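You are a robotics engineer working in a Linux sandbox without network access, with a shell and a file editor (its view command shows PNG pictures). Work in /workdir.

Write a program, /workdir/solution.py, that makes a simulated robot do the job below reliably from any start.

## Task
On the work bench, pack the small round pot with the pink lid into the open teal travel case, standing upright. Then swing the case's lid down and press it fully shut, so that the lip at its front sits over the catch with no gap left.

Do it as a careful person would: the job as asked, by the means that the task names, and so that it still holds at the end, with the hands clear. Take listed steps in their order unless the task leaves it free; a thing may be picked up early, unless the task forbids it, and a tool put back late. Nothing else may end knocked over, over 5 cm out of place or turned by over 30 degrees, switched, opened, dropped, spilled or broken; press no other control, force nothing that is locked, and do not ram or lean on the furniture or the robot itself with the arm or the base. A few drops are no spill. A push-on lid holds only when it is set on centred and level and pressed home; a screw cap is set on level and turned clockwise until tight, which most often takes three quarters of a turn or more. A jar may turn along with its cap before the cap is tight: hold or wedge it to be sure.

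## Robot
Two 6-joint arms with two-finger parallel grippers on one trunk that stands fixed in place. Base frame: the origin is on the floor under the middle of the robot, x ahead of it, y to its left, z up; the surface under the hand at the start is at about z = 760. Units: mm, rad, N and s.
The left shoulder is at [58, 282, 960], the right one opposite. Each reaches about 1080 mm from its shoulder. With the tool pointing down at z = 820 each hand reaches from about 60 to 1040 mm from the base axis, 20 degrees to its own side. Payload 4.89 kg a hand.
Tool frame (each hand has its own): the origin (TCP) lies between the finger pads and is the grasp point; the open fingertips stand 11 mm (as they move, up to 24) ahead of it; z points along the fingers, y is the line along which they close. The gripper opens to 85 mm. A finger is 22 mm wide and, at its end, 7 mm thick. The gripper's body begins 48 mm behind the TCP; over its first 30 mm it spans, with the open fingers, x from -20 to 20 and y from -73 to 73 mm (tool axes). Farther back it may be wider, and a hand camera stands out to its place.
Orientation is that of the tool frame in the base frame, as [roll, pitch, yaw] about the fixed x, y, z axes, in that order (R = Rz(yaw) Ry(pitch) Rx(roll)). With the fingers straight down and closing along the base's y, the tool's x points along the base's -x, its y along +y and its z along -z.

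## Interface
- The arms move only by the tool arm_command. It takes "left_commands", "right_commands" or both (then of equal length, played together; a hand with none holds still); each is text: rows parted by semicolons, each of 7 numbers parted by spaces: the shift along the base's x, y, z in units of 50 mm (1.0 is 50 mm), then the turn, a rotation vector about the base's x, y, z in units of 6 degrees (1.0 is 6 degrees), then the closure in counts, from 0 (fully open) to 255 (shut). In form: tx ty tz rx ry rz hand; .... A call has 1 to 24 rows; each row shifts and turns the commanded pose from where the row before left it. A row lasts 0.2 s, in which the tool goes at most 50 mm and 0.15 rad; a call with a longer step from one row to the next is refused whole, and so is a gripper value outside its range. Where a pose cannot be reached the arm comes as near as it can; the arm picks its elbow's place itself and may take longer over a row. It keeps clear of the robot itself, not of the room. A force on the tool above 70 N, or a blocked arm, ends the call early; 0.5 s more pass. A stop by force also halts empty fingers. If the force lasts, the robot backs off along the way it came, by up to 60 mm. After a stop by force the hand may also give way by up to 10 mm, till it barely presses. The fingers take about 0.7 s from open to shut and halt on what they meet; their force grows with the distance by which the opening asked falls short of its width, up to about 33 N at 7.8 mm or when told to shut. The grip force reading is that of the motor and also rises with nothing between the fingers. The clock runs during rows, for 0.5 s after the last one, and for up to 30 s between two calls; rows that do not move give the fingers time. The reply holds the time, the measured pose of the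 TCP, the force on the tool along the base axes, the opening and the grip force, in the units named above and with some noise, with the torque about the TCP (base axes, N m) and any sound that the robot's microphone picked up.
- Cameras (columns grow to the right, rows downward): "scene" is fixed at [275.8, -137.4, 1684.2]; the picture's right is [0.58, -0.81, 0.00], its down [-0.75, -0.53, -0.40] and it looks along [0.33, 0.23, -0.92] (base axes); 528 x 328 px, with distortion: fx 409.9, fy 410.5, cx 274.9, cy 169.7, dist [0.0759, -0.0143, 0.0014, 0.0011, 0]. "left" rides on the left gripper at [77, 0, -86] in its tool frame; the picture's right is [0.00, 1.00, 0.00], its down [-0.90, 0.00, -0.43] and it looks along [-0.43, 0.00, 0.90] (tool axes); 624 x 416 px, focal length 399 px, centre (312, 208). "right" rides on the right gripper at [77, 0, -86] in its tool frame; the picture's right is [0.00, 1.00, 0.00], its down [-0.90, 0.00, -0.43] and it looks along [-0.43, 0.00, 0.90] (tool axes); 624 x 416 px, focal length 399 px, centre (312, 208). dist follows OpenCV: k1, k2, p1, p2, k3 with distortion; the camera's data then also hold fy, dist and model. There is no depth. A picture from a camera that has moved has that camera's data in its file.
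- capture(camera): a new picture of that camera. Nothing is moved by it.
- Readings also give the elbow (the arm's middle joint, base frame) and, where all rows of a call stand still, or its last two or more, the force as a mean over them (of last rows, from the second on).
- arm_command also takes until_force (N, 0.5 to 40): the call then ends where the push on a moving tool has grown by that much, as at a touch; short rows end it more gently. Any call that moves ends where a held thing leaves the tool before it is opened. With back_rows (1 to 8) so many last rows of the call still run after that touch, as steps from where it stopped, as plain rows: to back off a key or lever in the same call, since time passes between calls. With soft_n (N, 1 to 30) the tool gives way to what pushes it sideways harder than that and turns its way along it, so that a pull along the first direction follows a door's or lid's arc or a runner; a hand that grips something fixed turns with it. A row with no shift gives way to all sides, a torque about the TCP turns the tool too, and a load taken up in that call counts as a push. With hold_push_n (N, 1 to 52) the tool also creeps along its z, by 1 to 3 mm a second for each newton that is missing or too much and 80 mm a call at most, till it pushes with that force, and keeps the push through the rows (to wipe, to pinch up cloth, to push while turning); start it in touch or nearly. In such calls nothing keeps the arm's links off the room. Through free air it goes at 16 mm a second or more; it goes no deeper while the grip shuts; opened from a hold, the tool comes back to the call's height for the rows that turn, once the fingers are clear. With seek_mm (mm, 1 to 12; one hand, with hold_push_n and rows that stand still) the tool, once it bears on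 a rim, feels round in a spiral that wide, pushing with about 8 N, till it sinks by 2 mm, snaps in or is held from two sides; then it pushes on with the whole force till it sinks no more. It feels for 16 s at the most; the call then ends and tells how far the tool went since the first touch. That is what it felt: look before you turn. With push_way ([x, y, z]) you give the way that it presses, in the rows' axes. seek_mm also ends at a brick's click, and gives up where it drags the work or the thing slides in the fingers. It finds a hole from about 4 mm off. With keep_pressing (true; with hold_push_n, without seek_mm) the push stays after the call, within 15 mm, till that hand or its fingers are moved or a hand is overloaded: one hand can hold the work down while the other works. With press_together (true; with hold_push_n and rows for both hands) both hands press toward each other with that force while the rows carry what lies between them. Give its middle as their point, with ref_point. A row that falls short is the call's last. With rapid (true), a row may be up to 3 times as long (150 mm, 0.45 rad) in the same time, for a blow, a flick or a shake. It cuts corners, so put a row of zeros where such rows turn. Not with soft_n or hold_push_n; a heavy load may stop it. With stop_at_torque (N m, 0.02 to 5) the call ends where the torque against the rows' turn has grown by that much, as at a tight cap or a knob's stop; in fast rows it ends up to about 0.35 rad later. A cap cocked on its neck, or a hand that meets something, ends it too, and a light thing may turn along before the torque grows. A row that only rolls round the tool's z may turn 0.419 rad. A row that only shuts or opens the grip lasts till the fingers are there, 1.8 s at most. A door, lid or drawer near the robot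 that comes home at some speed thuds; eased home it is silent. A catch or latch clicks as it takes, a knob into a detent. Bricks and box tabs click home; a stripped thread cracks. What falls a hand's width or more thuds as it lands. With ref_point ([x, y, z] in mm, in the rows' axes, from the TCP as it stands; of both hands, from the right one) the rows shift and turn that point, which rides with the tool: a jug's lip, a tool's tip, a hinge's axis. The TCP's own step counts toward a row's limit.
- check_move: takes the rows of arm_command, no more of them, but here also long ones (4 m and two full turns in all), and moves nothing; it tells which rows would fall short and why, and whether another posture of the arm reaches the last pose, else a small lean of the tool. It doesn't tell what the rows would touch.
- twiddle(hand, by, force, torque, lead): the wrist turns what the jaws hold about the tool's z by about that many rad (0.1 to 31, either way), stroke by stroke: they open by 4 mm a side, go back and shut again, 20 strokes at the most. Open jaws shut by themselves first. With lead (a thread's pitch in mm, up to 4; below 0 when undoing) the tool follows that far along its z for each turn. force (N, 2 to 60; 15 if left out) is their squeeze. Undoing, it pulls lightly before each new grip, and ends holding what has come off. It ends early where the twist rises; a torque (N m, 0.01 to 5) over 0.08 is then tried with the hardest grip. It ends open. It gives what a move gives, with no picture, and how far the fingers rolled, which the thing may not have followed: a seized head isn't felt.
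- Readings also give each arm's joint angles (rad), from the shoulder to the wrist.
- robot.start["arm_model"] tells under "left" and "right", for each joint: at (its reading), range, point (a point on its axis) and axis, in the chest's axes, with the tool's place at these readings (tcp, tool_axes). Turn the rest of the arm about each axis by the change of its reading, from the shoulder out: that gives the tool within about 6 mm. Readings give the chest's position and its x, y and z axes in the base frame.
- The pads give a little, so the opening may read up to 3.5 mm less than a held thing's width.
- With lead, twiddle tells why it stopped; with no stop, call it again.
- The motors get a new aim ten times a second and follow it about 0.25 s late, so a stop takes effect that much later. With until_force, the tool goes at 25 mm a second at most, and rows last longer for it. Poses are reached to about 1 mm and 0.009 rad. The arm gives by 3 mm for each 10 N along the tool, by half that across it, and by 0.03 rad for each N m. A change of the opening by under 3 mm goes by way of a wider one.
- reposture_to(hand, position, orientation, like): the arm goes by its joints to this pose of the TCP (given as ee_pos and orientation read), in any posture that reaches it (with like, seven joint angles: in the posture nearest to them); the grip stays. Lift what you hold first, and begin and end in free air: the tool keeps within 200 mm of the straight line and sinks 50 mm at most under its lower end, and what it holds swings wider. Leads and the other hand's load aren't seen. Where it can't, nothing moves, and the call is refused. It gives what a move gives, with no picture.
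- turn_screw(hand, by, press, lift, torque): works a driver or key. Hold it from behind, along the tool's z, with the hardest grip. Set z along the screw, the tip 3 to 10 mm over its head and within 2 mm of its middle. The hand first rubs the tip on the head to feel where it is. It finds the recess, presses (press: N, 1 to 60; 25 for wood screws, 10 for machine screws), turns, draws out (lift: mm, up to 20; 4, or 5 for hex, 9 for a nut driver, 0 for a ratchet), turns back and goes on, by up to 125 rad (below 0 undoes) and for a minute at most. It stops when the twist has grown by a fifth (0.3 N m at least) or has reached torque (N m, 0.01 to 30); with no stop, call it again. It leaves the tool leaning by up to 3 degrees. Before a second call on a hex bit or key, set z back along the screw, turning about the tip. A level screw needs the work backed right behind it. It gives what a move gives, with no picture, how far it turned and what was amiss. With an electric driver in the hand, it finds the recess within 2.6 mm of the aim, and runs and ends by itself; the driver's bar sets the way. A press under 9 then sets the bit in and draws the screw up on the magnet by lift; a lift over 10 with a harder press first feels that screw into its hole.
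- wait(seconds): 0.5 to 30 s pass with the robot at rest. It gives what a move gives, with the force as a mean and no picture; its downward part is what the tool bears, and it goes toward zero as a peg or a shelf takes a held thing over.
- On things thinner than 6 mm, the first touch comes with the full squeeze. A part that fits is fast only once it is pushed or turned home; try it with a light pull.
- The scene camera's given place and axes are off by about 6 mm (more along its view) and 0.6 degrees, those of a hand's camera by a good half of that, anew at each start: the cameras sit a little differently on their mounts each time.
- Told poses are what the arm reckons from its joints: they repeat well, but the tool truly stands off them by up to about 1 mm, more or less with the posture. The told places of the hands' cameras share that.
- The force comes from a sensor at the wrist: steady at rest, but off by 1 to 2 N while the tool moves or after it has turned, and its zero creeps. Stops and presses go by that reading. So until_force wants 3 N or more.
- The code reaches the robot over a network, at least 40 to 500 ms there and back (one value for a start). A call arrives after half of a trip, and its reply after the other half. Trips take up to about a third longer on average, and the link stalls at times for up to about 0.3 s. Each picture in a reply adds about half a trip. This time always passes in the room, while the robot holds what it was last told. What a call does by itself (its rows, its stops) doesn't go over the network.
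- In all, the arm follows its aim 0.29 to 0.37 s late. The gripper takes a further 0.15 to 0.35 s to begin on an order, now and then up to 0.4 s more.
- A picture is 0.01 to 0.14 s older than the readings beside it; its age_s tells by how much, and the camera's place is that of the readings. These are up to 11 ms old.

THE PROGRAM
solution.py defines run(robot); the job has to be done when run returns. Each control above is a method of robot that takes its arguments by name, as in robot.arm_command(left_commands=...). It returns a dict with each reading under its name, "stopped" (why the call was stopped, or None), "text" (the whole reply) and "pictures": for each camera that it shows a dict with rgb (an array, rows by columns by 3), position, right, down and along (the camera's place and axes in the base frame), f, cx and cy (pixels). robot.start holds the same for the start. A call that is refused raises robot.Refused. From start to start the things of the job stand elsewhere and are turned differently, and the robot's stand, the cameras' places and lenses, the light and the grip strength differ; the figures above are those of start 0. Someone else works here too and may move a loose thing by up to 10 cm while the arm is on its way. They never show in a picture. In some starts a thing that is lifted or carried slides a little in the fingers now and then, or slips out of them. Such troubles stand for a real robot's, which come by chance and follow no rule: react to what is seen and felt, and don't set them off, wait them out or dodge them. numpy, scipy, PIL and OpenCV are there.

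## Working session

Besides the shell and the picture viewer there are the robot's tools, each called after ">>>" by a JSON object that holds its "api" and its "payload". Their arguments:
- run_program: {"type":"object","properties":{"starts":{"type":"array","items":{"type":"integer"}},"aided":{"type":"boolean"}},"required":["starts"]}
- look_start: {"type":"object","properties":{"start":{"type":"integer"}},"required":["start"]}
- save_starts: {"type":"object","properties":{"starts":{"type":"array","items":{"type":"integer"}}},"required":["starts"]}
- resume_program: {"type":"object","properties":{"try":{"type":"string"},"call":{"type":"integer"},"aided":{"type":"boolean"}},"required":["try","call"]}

Start 0 reads:
clock: 0.0
left_ee_pos: [598.8, 278.3, 1106.1]
left_orientation: [3.141, 0.0, -3.141]
left_force: [0.0, 0.0, 0.0]
left_ft_torque: [0.0, 0.0, 0.0]
left_grip_width: 85.3
left_grip_force: 0.1
left_joint angles: [0.014, 0.117, 0.0, 1.539, 1.658, 1.571, 0.014]
left_elbow: [109.9, 412.2, 1382.0]
right_ee_pos: [511.6, -229.5, 1084.1]
right_orientation: [3.141, 0.002, 3.14]
right_force: [0.0, 0.0, 0.0]
right_ft_torque: [0.0, 0.0, 0.0]
right_grip_width: 85.3
right_grip_force: 0.1
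right_joint angles: [0.124, -0.038, 0.0, 1.759, 1.723, 1.573, 0.124]
right_elbow: [42.8, -415.1, 1385.0]
chest position: [-0.2, -0.1, 959.9]
chest axes: [[1.0, -0.0004, 0.0], [0.0004, 1.0, 0.0], [0.0, 0.0, 1.0]]
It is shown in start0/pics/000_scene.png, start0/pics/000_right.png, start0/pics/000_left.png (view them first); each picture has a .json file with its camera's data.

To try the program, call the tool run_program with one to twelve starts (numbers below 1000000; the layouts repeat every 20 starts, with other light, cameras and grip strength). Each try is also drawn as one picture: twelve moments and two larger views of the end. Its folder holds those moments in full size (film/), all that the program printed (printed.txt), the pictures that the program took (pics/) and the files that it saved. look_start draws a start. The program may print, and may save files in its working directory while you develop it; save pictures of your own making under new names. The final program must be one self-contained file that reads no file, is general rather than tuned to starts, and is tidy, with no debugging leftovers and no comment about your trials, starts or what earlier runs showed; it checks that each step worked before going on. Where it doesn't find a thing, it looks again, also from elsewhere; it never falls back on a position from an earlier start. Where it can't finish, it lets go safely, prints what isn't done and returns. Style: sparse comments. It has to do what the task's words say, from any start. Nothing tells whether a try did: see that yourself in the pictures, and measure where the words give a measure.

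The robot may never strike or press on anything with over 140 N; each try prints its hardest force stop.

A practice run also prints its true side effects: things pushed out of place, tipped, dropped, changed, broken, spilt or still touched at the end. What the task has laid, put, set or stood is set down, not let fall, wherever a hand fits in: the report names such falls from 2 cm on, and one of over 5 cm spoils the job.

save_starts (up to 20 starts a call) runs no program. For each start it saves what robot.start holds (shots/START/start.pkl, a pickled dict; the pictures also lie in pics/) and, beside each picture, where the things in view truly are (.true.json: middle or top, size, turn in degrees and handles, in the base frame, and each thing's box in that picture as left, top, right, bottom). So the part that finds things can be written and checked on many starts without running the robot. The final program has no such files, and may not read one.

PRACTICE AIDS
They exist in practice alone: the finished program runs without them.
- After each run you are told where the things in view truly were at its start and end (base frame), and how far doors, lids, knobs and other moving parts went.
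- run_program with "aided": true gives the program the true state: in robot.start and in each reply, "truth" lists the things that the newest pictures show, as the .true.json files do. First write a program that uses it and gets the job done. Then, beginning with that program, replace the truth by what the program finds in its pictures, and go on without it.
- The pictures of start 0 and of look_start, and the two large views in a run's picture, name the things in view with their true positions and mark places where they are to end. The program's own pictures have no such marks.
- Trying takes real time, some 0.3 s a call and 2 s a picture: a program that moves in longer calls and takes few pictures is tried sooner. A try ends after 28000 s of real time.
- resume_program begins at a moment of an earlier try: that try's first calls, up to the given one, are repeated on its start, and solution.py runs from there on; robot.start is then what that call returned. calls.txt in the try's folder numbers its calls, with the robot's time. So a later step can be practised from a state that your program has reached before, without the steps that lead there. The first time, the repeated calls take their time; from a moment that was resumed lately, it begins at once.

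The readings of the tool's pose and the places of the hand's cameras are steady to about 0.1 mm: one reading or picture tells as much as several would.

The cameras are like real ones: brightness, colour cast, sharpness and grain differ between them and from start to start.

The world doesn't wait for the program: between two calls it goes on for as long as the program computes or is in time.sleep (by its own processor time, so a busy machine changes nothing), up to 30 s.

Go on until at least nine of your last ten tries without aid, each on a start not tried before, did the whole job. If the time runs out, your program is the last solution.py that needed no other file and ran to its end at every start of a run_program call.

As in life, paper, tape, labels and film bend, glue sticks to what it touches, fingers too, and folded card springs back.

```bash
cd /workdir; ls -laR . | head -50; cat start0/pics/*.json; python3 -c "import cv2, numpy, scipy; print(cv2.__version__, numpy.__version__, scipy.__version__)"; nproc; free -g
```

```text
.:
total 16
drwxr-xr-x  4 agent agent 4096 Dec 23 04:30 .
drwxr-xr-x 22 root  root  4096 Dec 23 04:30 ..
drwxr-xr-x  2 agent agent 4096 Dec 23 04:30 pics
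drwxr-xr-x  3 agent agent 4096 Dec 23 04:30 start0

./pics:
total 8
drwxr-xr-x 2 agent agent 4096 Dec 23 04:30 .
drwxr-xr-x 4 agent agent 4096 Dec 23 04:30 ..

./start0:
total 12
drwxr-xr-x 3 agent agent 4096 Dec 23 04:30 .
drwxr-xr-x 4 agent agent 4096 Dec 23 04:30 ..
drwxr-xr-x 2 agent agent 4096 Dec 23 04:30 pics

./start0/pics:
total 1084
drwxr-xr-x 2 agent agent   4096 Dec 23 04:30 .
drwxr-xr-x 3 agent agent   4096 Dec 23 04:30 ..
-rw-r--r-- 1 agent agent    191 Jan  1  1970 000_left.json
-rw-r--r-- 1 agent agent 422664 Jan  1  1970 000_left.png
-rw-r--r-- 1 agent agent    195 Jan  1  1970 000_right.json
-rw-r--r-- 1 agent agent 363029 Jan  1  1970 000_right.png
-rw-r--r-- 1 agent agent    272 Jan  1  1970 000_scene.json
-rw-r--r-- 1 agent agent 298506 Jan  1  1970 000_scene.png
{"position": [521.5, 278.7, 1192.0], "right": [-0.0, 1.0, -0.0011], "down": [0.9027, 0.0004, 0.4302], "along": [0.4302, -0.001, -0.9027], "f": 399.3, "cx": 312.0, "cy": 208.0, "age_s": 0.121}{"position": [433.8, -228.8, 1170.6], "right": [0.0005, 1.0, -0.0016], "down": [0.9023, 0.0003, 0.4312], "along": [0.4312, -0.0017, -0.9023], "f": 399.3, "cx": 312.0, "cy": 208.0, "age_s": 0.113}{"position": [275.8, -137.4, 1684.2], "right": [0.5794, -0.815, 0.0], "down": [-0.7474, -0.5314, -0.3988], "along": [0.325, 0.2311, -0.917], "f": 409.9, "cx": 274.9, "cy": 169.7, "fy": 410.5, "dist": [0.0759, -0.0143, 0.0014, 0.0011, 0], "model": "radial", "age_s": 0.102}4.12.0 2.3.5 1.16.1
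2
               total        used        free      shared  buff/cache   available
Mem:               3           0           3           0           0           3
Swap:              0           0           0
```

View /workdir/start0/pics/000_scene.png

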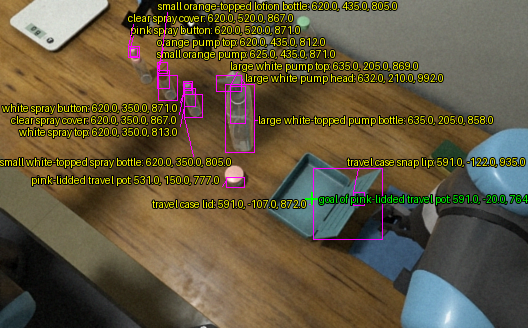

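View /workdir/start0/pics/000_right.png

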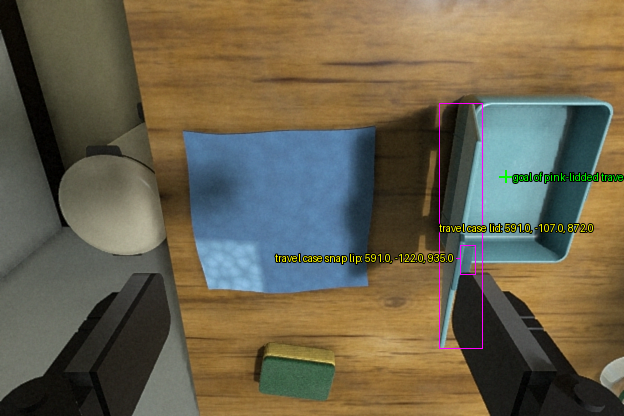

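View /workdir/start0/pics/000_left.png

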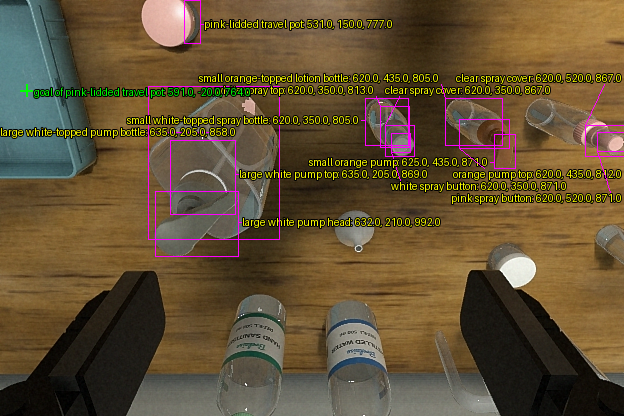

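>>> {"api": "save_starts", "payload": {"starts": [0,1,2,3,4,5,6,7,8,9,10,11,12,13,14,15,16,17,18,19]}}

```text
shots/0: start.pkl, pics/000_scene.true.json, pics/000_right.true.json, pics/000_left.true.json
shots/1: start.pkl, pics/000_scene.true.json, pics/000_right.true.json, pics/000_left.true.json
shots/2: start.pkl, pics/000_scene.true.json, pics/000_right.true.json, pics/000_left.true.json
shots/3: start.pkl, pics/000_scene.true.json, pics/000_right.true.json, pics/000_left.true.json
shots/4: start.pkl, pics/000_scene.true.json, pics/000_right.true.json, pics/000_left.true.json
shots/5: start.pkl, pics/000_scene.true.json, pics/000_right.true.json, pics/000_left.true.json
shots/6: start.pkl, pics/000_scene.true.json, pics/000_right.true.json, pics/000_left.true.json
shots/7: start.pkl, pics/000_scene.true.json, pics/000_right.true.json, pics/000_left.true.json
shots/8: start.pkl, pics/000_scene.true.json, pics/000_right.true.json, pics/000_left.true.json
shots/9: start.pkl, pics/000_scene.true.json, pics/000_right.true.json, pics/000_left.true.json
shots/10: start.pkl, pics/000_scene.true.json, pics/000_right.true.json, pics/000_left.true.json
shots/11: start.pkl, pics/000_scene.true.json, pics/000_right.true.json, pics/000_left.true.json
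shots/12: start.pkl, pics/000_scene.true.json, pics/000_right.true.json, pics/000_left.true.json
shots/13: start.pkl, pics/000_scene.true.json, pics/000_right.true.json, pics/000_left.true.json
shots/14: start.pkl, pics/000_scene.true.json, pics/000_right.true.json, pics/000_left.true.json
shots/15: start.pkl, pics/000_scene.true.json, pics/000_right.true.json, pics/000_left.true.json
shots/16: start.pkl, pics/000_scene.true.json, pics/000_right.true.json, pics/000_left.true.json
shots/17: start.pkl, pics/000_scene.true.json, pics/000_right.true.json, pics/000_left.true.json
shots/18: start.pkl, pics/000_scene.true.json, pics/000_right.true.json, pics/000_left.true.json
shots/19: start.pkl, pics/000_scene.true.json, pics/000_right.true.json, pics/000_left.true.json
```

```bash
cd /workdir; ls -la shots/0 shots/0/pics; cat shots/0/pics/000_scene.true.json; echo; cat shots/0/pics/000_right.true.json; python3 -c "
import pickle
d=pickle.load(open('shots/0/start.pkl','rb'))
for k,v in d.items():
    if k=='pictures':
        for c,p in v.items(): print(c,{a:(b if a!='rgb' else b.shape) for a,b in p.items()})
    else: print(k,':',v)
"
```

```text
shots/0:
total 2048
drwxr-xr-x  3 agent agent    4096 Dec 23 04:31 .
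drwxr-xr-x 22 agent agent    4096 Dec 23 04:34 ..
drwxr-xr-x  2 agent agent    4096 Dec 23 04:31 pics
-rw-r--r--  1 agent agent 2081793 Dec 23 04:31 start.pkl

shots/0/pics:
total 1112
drwxr-xr-x 2 agent agent   4096 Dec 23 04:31 .
drwxr-xr-x 3 agent agent   4096 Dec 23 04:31 ..
-rw-r--r-- 1 agent agent    191 Jan  1  1970 000_left.json
-rw-r--r-- 1 agent agent 424254 Jan  1  1970 000_left.png
-rw-r--r-- 1 agent agent   2963 Jan  1  1970 000_left.true.json
-rw-r--r-- 1 agent agent    195 Jan  1  1970 000_right.json
-rw-r--r-- 1 agent agent 385756 Jan  1  1970 000_right.png
-rw-r--r-- 1 agent agent   2650 Jan  1  1970 000_right.true.json
-rw-r--r-- 1 agent agent    272 Jan  1  1970 000_scene.json
-rw-r--r-- 1 agent agent 289813 Jan  1  1970 000_scene.png
-rw-r--r-- 1 agent agent   3008 Jan  1  1970 000_scene.true.json
{"time_s": 0.0, "things": [{"name": "pink-lidded travel pot", "centre": [531.0, 150.0, 777.0], "size": [42.0, 42.0, 34.0], "yaw": 180.0, "tilt": 0, "foot_top_z": [760.0, 794.0], "box": [226, 177, 244, 187]}, {"name": "case", "top": [591.0, -20.0, 764.0], "size": [164.0, 119.0], "yaw": 180.0}, {"name": "travel case lid", "centre": [591.0, -107.0, 872.0], "handles": [[591.0, -129.0, 937.0]], "moves": "turns", "axis": [1.0, 0.0, 0.0], "pivot": [591.0, -85.0, 809.0], "now": 108.0, "shut_open": [0.0, 108.0], "box": [313, 168, 382, 239]}, {"name": "large white pump head", "centre": [632.0, 210.0, 992.0], "handles": [[635.0, 205.0, 1001.0]], "moves": "slides", "axis": [0.0, 0.0, -1.0], "now": -0.0, "shut_open": [0.0, 14.0], "box": [216, 75, 241, 91]}, {"name": "large white pump top", "centre": [635.0, 205.0, 869.0], "size": [33.0, 33.0, 197.0], "yaw": -146.0, "tilt": 0, "foot_top_z": [770.0, 968.0], "box": [230, 86, 245, 123]}, {"name": "travel case snap lip", "centre":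 [591.0, -122.0, 935.0], "moves": "slides", "axis": [0.0, -0.31, 0.95], "now": -0.0, "shut_open": [0.0, 2.0], "box": [353, 192, 364, 205]}, {"name": "white spray button", "centre": [620.0, 350.0, 871.0], "handles": [[620.0, 350.0, 878.0]], "moves": "slides", "axis": [0.0, 0.0, -1.0], "now": -0.0, "shut_open": [0.0, 5.0], "box": [184, 83, 191, 90]}, {"name": "clear spray cover", "centre": [620.0, 350.0, 867.0], "size": [19.0, 18.0, 28.0], "yaw": 165.0, "tilt": 0, "foot_top_z": [853.0, 881.0], "box": [183, 81, 192, 94]}, {"name": "large white-topped pump bottle", "centre": [635.0, 205.0, 858.0], "size": [86.0, 54.0, 197.0], "yaw": -146.0, "tilt": 0, "foot_top_z": [760.0, 957.0], "box": [225, 84, 254, 152]}, {"name": "white spray top", "centre": [620.0, 350.0, 813.0], "size": [23.0, 23.0, 94.0], "yaw": 165.0, "tilt": 0, "foot_top_z": [766.0, 860.0], "box": [184, 88, 195, 106]}, {"name": "small orange pump", "centre": [625.0, 435.0, 871.0], "handles": [[620.0, 435.0, 875.0]], "moves": "slides", "axis": [0.0, 0.0, -1.0], "now": -0.0, "shut_open": [0.0, 6.0], "box": [157, 62, 167, 73]}, {"name": "orange pump top", "centre": [620.0, 435.0, 812.0], "size": [23.0, 23.0, 92.0], "yaw": 4.0, "tilt": 0, "foot_top_z": [766.0, 858.0], "box": [157, 70, 169, 88]}, {"name": "small white-topped spray bottle", "centre": [620.0, 350.0, 805.0], "size": [31.0, 31.0, 91.0], "yaw": 165.0, "tilt": 0, "foot_top_z": [760.0, 851.0], "box": [184, 94, 202, 117]}, {"name": "pink spray button", "centre": [620.0, 520.0, 871.0], "handles": [[620.0, 520.0, 878.0]], "moves": "slides", "axis": [0.0, 0.0, -1.0], "now": -0.0, "shut_open": [0.0, 5.0], "box": [130, 48, 137, 56]}, {"name": "clear spray cover", "centre": [620.0, 520.0, 867.0], "size": [19.0, 18.0, 28.0], "yaw": -170.0, "tilt": 0, "foot_top_z": [853.0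, 881.0], "box": [128, 46, 139, 57]}, {"name": "small orange-topped lotion bottle", "centre": [620.0, 435.0, 805.0], "size": [31.0, 31.0, 91.0], "yaw": 4.0, "tilt": 0, "foot_top_z": [760.0, 851.0], "box": [158, 75, 177, 100]}]}
{"time_s": 0.0, "things": [{"name": "pink-lidded travel pot", "centre": [531.0, 150.0, 777.0], "size": [42.0, 42.0, 34.0], "yaw": 180.0, "tilt": 0, "foot_top_z": [760.0, 794.0]}, {"name": "case", "top": [591.0, -20.0, 764.0], "size": [164.0, 119.0], "yaw": 180.0}, {"name": "travel case lid", "centre": [591.0, -107.0, 872.0], "handles": [[591.0, -129.0, 937.0]], "moves": "turns", "axis": [1.0, 0.0, 0.0], "pivot": [591.0, -85.0, 809.0], "now": 108.0, "shut_open": [0.0, 108.0], "box": [439, 103, 482, 348]}, {"name": "large white pump head", "centre": [632.0, 210.0, 992.0], "handles": [[635.0, 205.0, 1001.0]], "moves": "slides", "axis": [0.0, 0.0, -1.0], "now": -0.0, "shut_open": [0.0, 14.0]}, {"name": "large white pump top", "centre": [635.0, 205.0, 869.0], "size": [33.0, 33.0, 197.0], "yaw": -146.0, "tilt": 0, "foot_top_z": [770.0, 968.0]}, {"name": "travel case snap lip", "centre": [591.0, -122.0, 935.0], "moves": "slides", "axis": [0.0, -0.31, 0.95], "now": -0.0, "shut_open": [0.0, 2.0], "box": [460, 245, 475, 274]}, {"name": "white spray button", "centre": [620.0, 350.0, 871.0], "handles": [[620.0, 350.0, 878.0]], "moves": "slides", "axis": [0.0, 0.0, -1.0], "now": -0.0, "shut_open": [0.0, 5.0]}, {"name": "clear spray cover", "centre": [620.0, 350.0, 867.0], "size": [19.0, 18.0, 28.0], "yaw": 165.0, "tilt": 0, "foot_top_z": [853.0, 881.0]}, {"name": "large white-topped pump bottle", "centre": [635.0, 205.0, 858.0], "size": [86.0, 54.0, 197.0], "yaw": -146.0, "tilt": 0, "foot_top_z": [760.0, 957.0]}, {"name": "white spray top", "centre": [620.0, 350.0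, 813.0], "size": [23.0, 23.0, 94.0], "yaw": 165.0, "tilt": 0, "foot_top_z": [766.0, 860.0]}, {"name": "small orange pump", "centre": [625.0, 435.0, 871.0], "handles": [[620.0, 435.0, 875.0]], "moves": "slides", "axis": [0.0, 0.0, -1.0], "now": -0.0, "shut_open": [0.0, 6.0]}, {"name": "orange pump top", "centre": [620.0, 435.0, 812.0], "size": [23.0, 23.0, 92.0], "yaw": 4.0, "tilt": 0, "foot_top_z": [766.0, 858.0]}, {"name": "small white-topped spray bottle", "centre": [620.0, 350.0, 805.0], "size": [31.0, 31.0, 91.0], "yaw": 165.0, "tilt": 0, "foot_top_z": [760.0, 851.0]}, {"name": "pink spray button", "centre": [620.0, 520.0, 871.0], "handles": [[620.0, 520.0, 878.0]], "moves": "slides", "axis": [0.0, 0.0, -1.0], "now": -0.0, "shut_open": [0.0, 5.0]}, {"name": "clear spray cover", "centre": [620.0, 520.0, 867.0], "size": [19.0, 18.0, 28.0], "yaw": -170.0, "tilt": 0, "foot_top_z": [853.0, 881.0]}, {"name": "small orange-topped lotion bottle", "centre": [620.0, 435.0, 805.0], "size": [31.0, 31.0, 91.0], "yaw": 4.0, "tilt": 0, "foot_top_z": [760.0, 851.0]}]}stopped : None
text : clock: 0.0
left_ee_pos: [598.8, 278.3, 1106.1]
left_orientation: [3.141, 0.0, -3.141]
left_force: [0.0, 0.0, 0.0]
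left_ft_torque: [0.0, 0.0, 0.0]
left_grip_width: 85.3
left_grip_force: 0.1
left_joint angles: [0.014, 0.117, 0.0, 1.539, 1.658, 1.571, 0.014]
left_elbow: [109.9, 412.2, 1382.0]
right_ee_pos: [511.6, -229.5, 1084.1]
right_orientation: [3.141, 0.002, 3.14]
right_force: [0.0, 0.0, 0.0]
right_ft_torque: [0.0, 0.0, 0.0]
right_grip_width: 85.3
right_grip_force: 0.1
right_joint angles: [0.124, -0.038, 0.0, 1.759, 1.723, 1.573, 0.124]
right_elbow: [42.8, -415.1, 1385.0]
chest position: [-0.2, -0.1, 959.9]
chest axes: [[1.0, -0.0004, 0.0], [0.0004, 1.0, 0.0], [0.0, 0.0, 1.0]]
clock : 0.0
left_ee_pos : [598.8, 278.3, 1106.1]
left_orientation : [3.141, 0.0, -3.141]
left_force : [0.0, 0.0, 0.0]
left_ft_torque : [0.0, 0.0, 0.0]
left_grip_width : 85.3
left_grip_force : 0.1
left_joint angles : [0.014, 0.117, 0.0, 1.539, 1.658, 1.571, 0.014]
left_elbow : [109.9, 412.2, 1382.0]
right_ee_pos : [511.6, -229.5, 1084.1]
right_orientation : [3.141, 0.002, 3.14]
right_force : [0.0, 0.0, 0.0]
right_ft_torque : [0.0, 0.0, 0.0]
right_grip_width : 85.3
right_grip_force : 0.1
right_joint angles : [0.124, -0.038, 0.0, 1.759, 1.723, 1.573, 0.124]
right_elbow : [42.8, -415.1, 1385.0]
chest position : [-0.2, -0.1, 959.9]
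chest axes : [[1.0, -0.0004, 0.0], [0.0004, 1.0, 0.0], [0.0, 0.0, 1.0]]
scene {'position': array([ 275.8, -137.4, 1684.2]), 'right': array([ 0.5794, -0.815 ,  0.    ]), 'down': array([-0.7474, -0.5314, -0.3988]), 'along': array([ 0.325 ,  0.2311, -0.917 ]), 'f': 409.9, 'cx': 274.9, 'cy': 169.7, 'fy': 410.5, 'dist': array([ 0.0759, -0.0143,  0.0014,  0.0011,  0.    ]), 'model': 'radial', 'age_s': 0.102, 'rgb': (328, 528, 3)}
right {'position': array([ 433.8, -228.8, 1170.6]), 'right': array([ 5.0e-04,  1.0e+00, -1.6e-03]), 'down': array([9.023e-01, 3.000e-04, 4.312e-01]), 'along': array([ 0.4312, -0.0017, -0.9023]), 'f': 399.3, 'cx': 312.0, 'cy': 208.0, 'age_s': 0.113, 'rgb': (416, 624, 3)}
left {'position': array([ 521.5,  278.7, 1192. ]), 'right': array([-0.    ,  1.    , -0.0011]), 'down': array([9.027e-01, 4.000e-04, 4.302e-01]), 'along': array([ 0.4302, -0.001 , -0.9027]), 'f': 399.3, 'cx': 312.0, 'cy': 208.0, 'age_s': 0.121, 'rgb': (416, 624, 3)}
arm_model : {'left': {'at': [0.01396, 0.11764, 0.0, 1.5399, 1.65824, 1.57045, 0.01379], 'range': [[-2.96706, 2.96706], [-1.65806, 1.95477], [0.0, 0.0], [0.03491, 2.86234], [-1.15192, 4.76475], [-2.96706, 2.96706], [-3.05433, 3.05433]], 'point': [[60.0, 420.0, 0.0], [58.1, 282.0, 0.0], [58.1, 282.0, 0.0], [109.8, 412.3, 422.1], [500.2, 406.9, 388.1], [498.5, 279.9, 388.1], [598.5, 278.4, 288.2]], 'axis': [[0.0, 0.0, -1.0], [0.014, 0.9999, 0.0], [0.0, 0.0, 0.0], [0.014, 0.9999, 0.0], [-0.014, -0.9999, 0.0], [0.9999, -0.014, 0.0007], [-0.0007, 0.0003, 1.0]], 'slides': [False, False, False, False, False, False, False], 'tcp': [598.6, 278.4, 146.1], 'tool_axes': [[-1.0, 0.0002, -0.0007], [0.0002, 1.0, -0.0003], [0.0007, -0.0003, -1.0]]}, 'right': {'at': [0.12305, -0.03805, 0.0, 1.75929, 1.72281, 1.57184, 0.12409], 'range': [[-2.96706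, 2.96706], [-1.65806, 1.95477], [0.0, 0.0], [0.03491, 2.86234], [-1.15192, 4.76475], [-2.96706, 2.96706], [-3.05433, 3.05433]], 'point': [[60.0, -420.0, 0.0], [43.1, -283.0, 0.0], [43.1, -283.0, 0.0], [43.1, -415.0, 424.7], [427.7, -367.5, 365.9], [412.1, -241.4, 365.9], [511.5, -229.2, 266.1]], 'axis': [[0.0, 0.0, 1.0], [-0.1228, 0.9924, 0.0], [0.0, 0.0, 0.0], [-0.1228, 0.9924, 0.0], [0.1228, -0.9924, 0.0], [-0.9924, -0.1228, -0.0016], [0.0017, -0.0008, -1.0]], 'slides': [False, False, False, False, False, False, False], 'tcp': [511.8, -229.3, 124.0], 'tool_axes': [[-1.0, 0.0009, -0.0017], [0.0009, 1.0, -0.0008], [0.0017, -0.0008, -1.0]]}}
```

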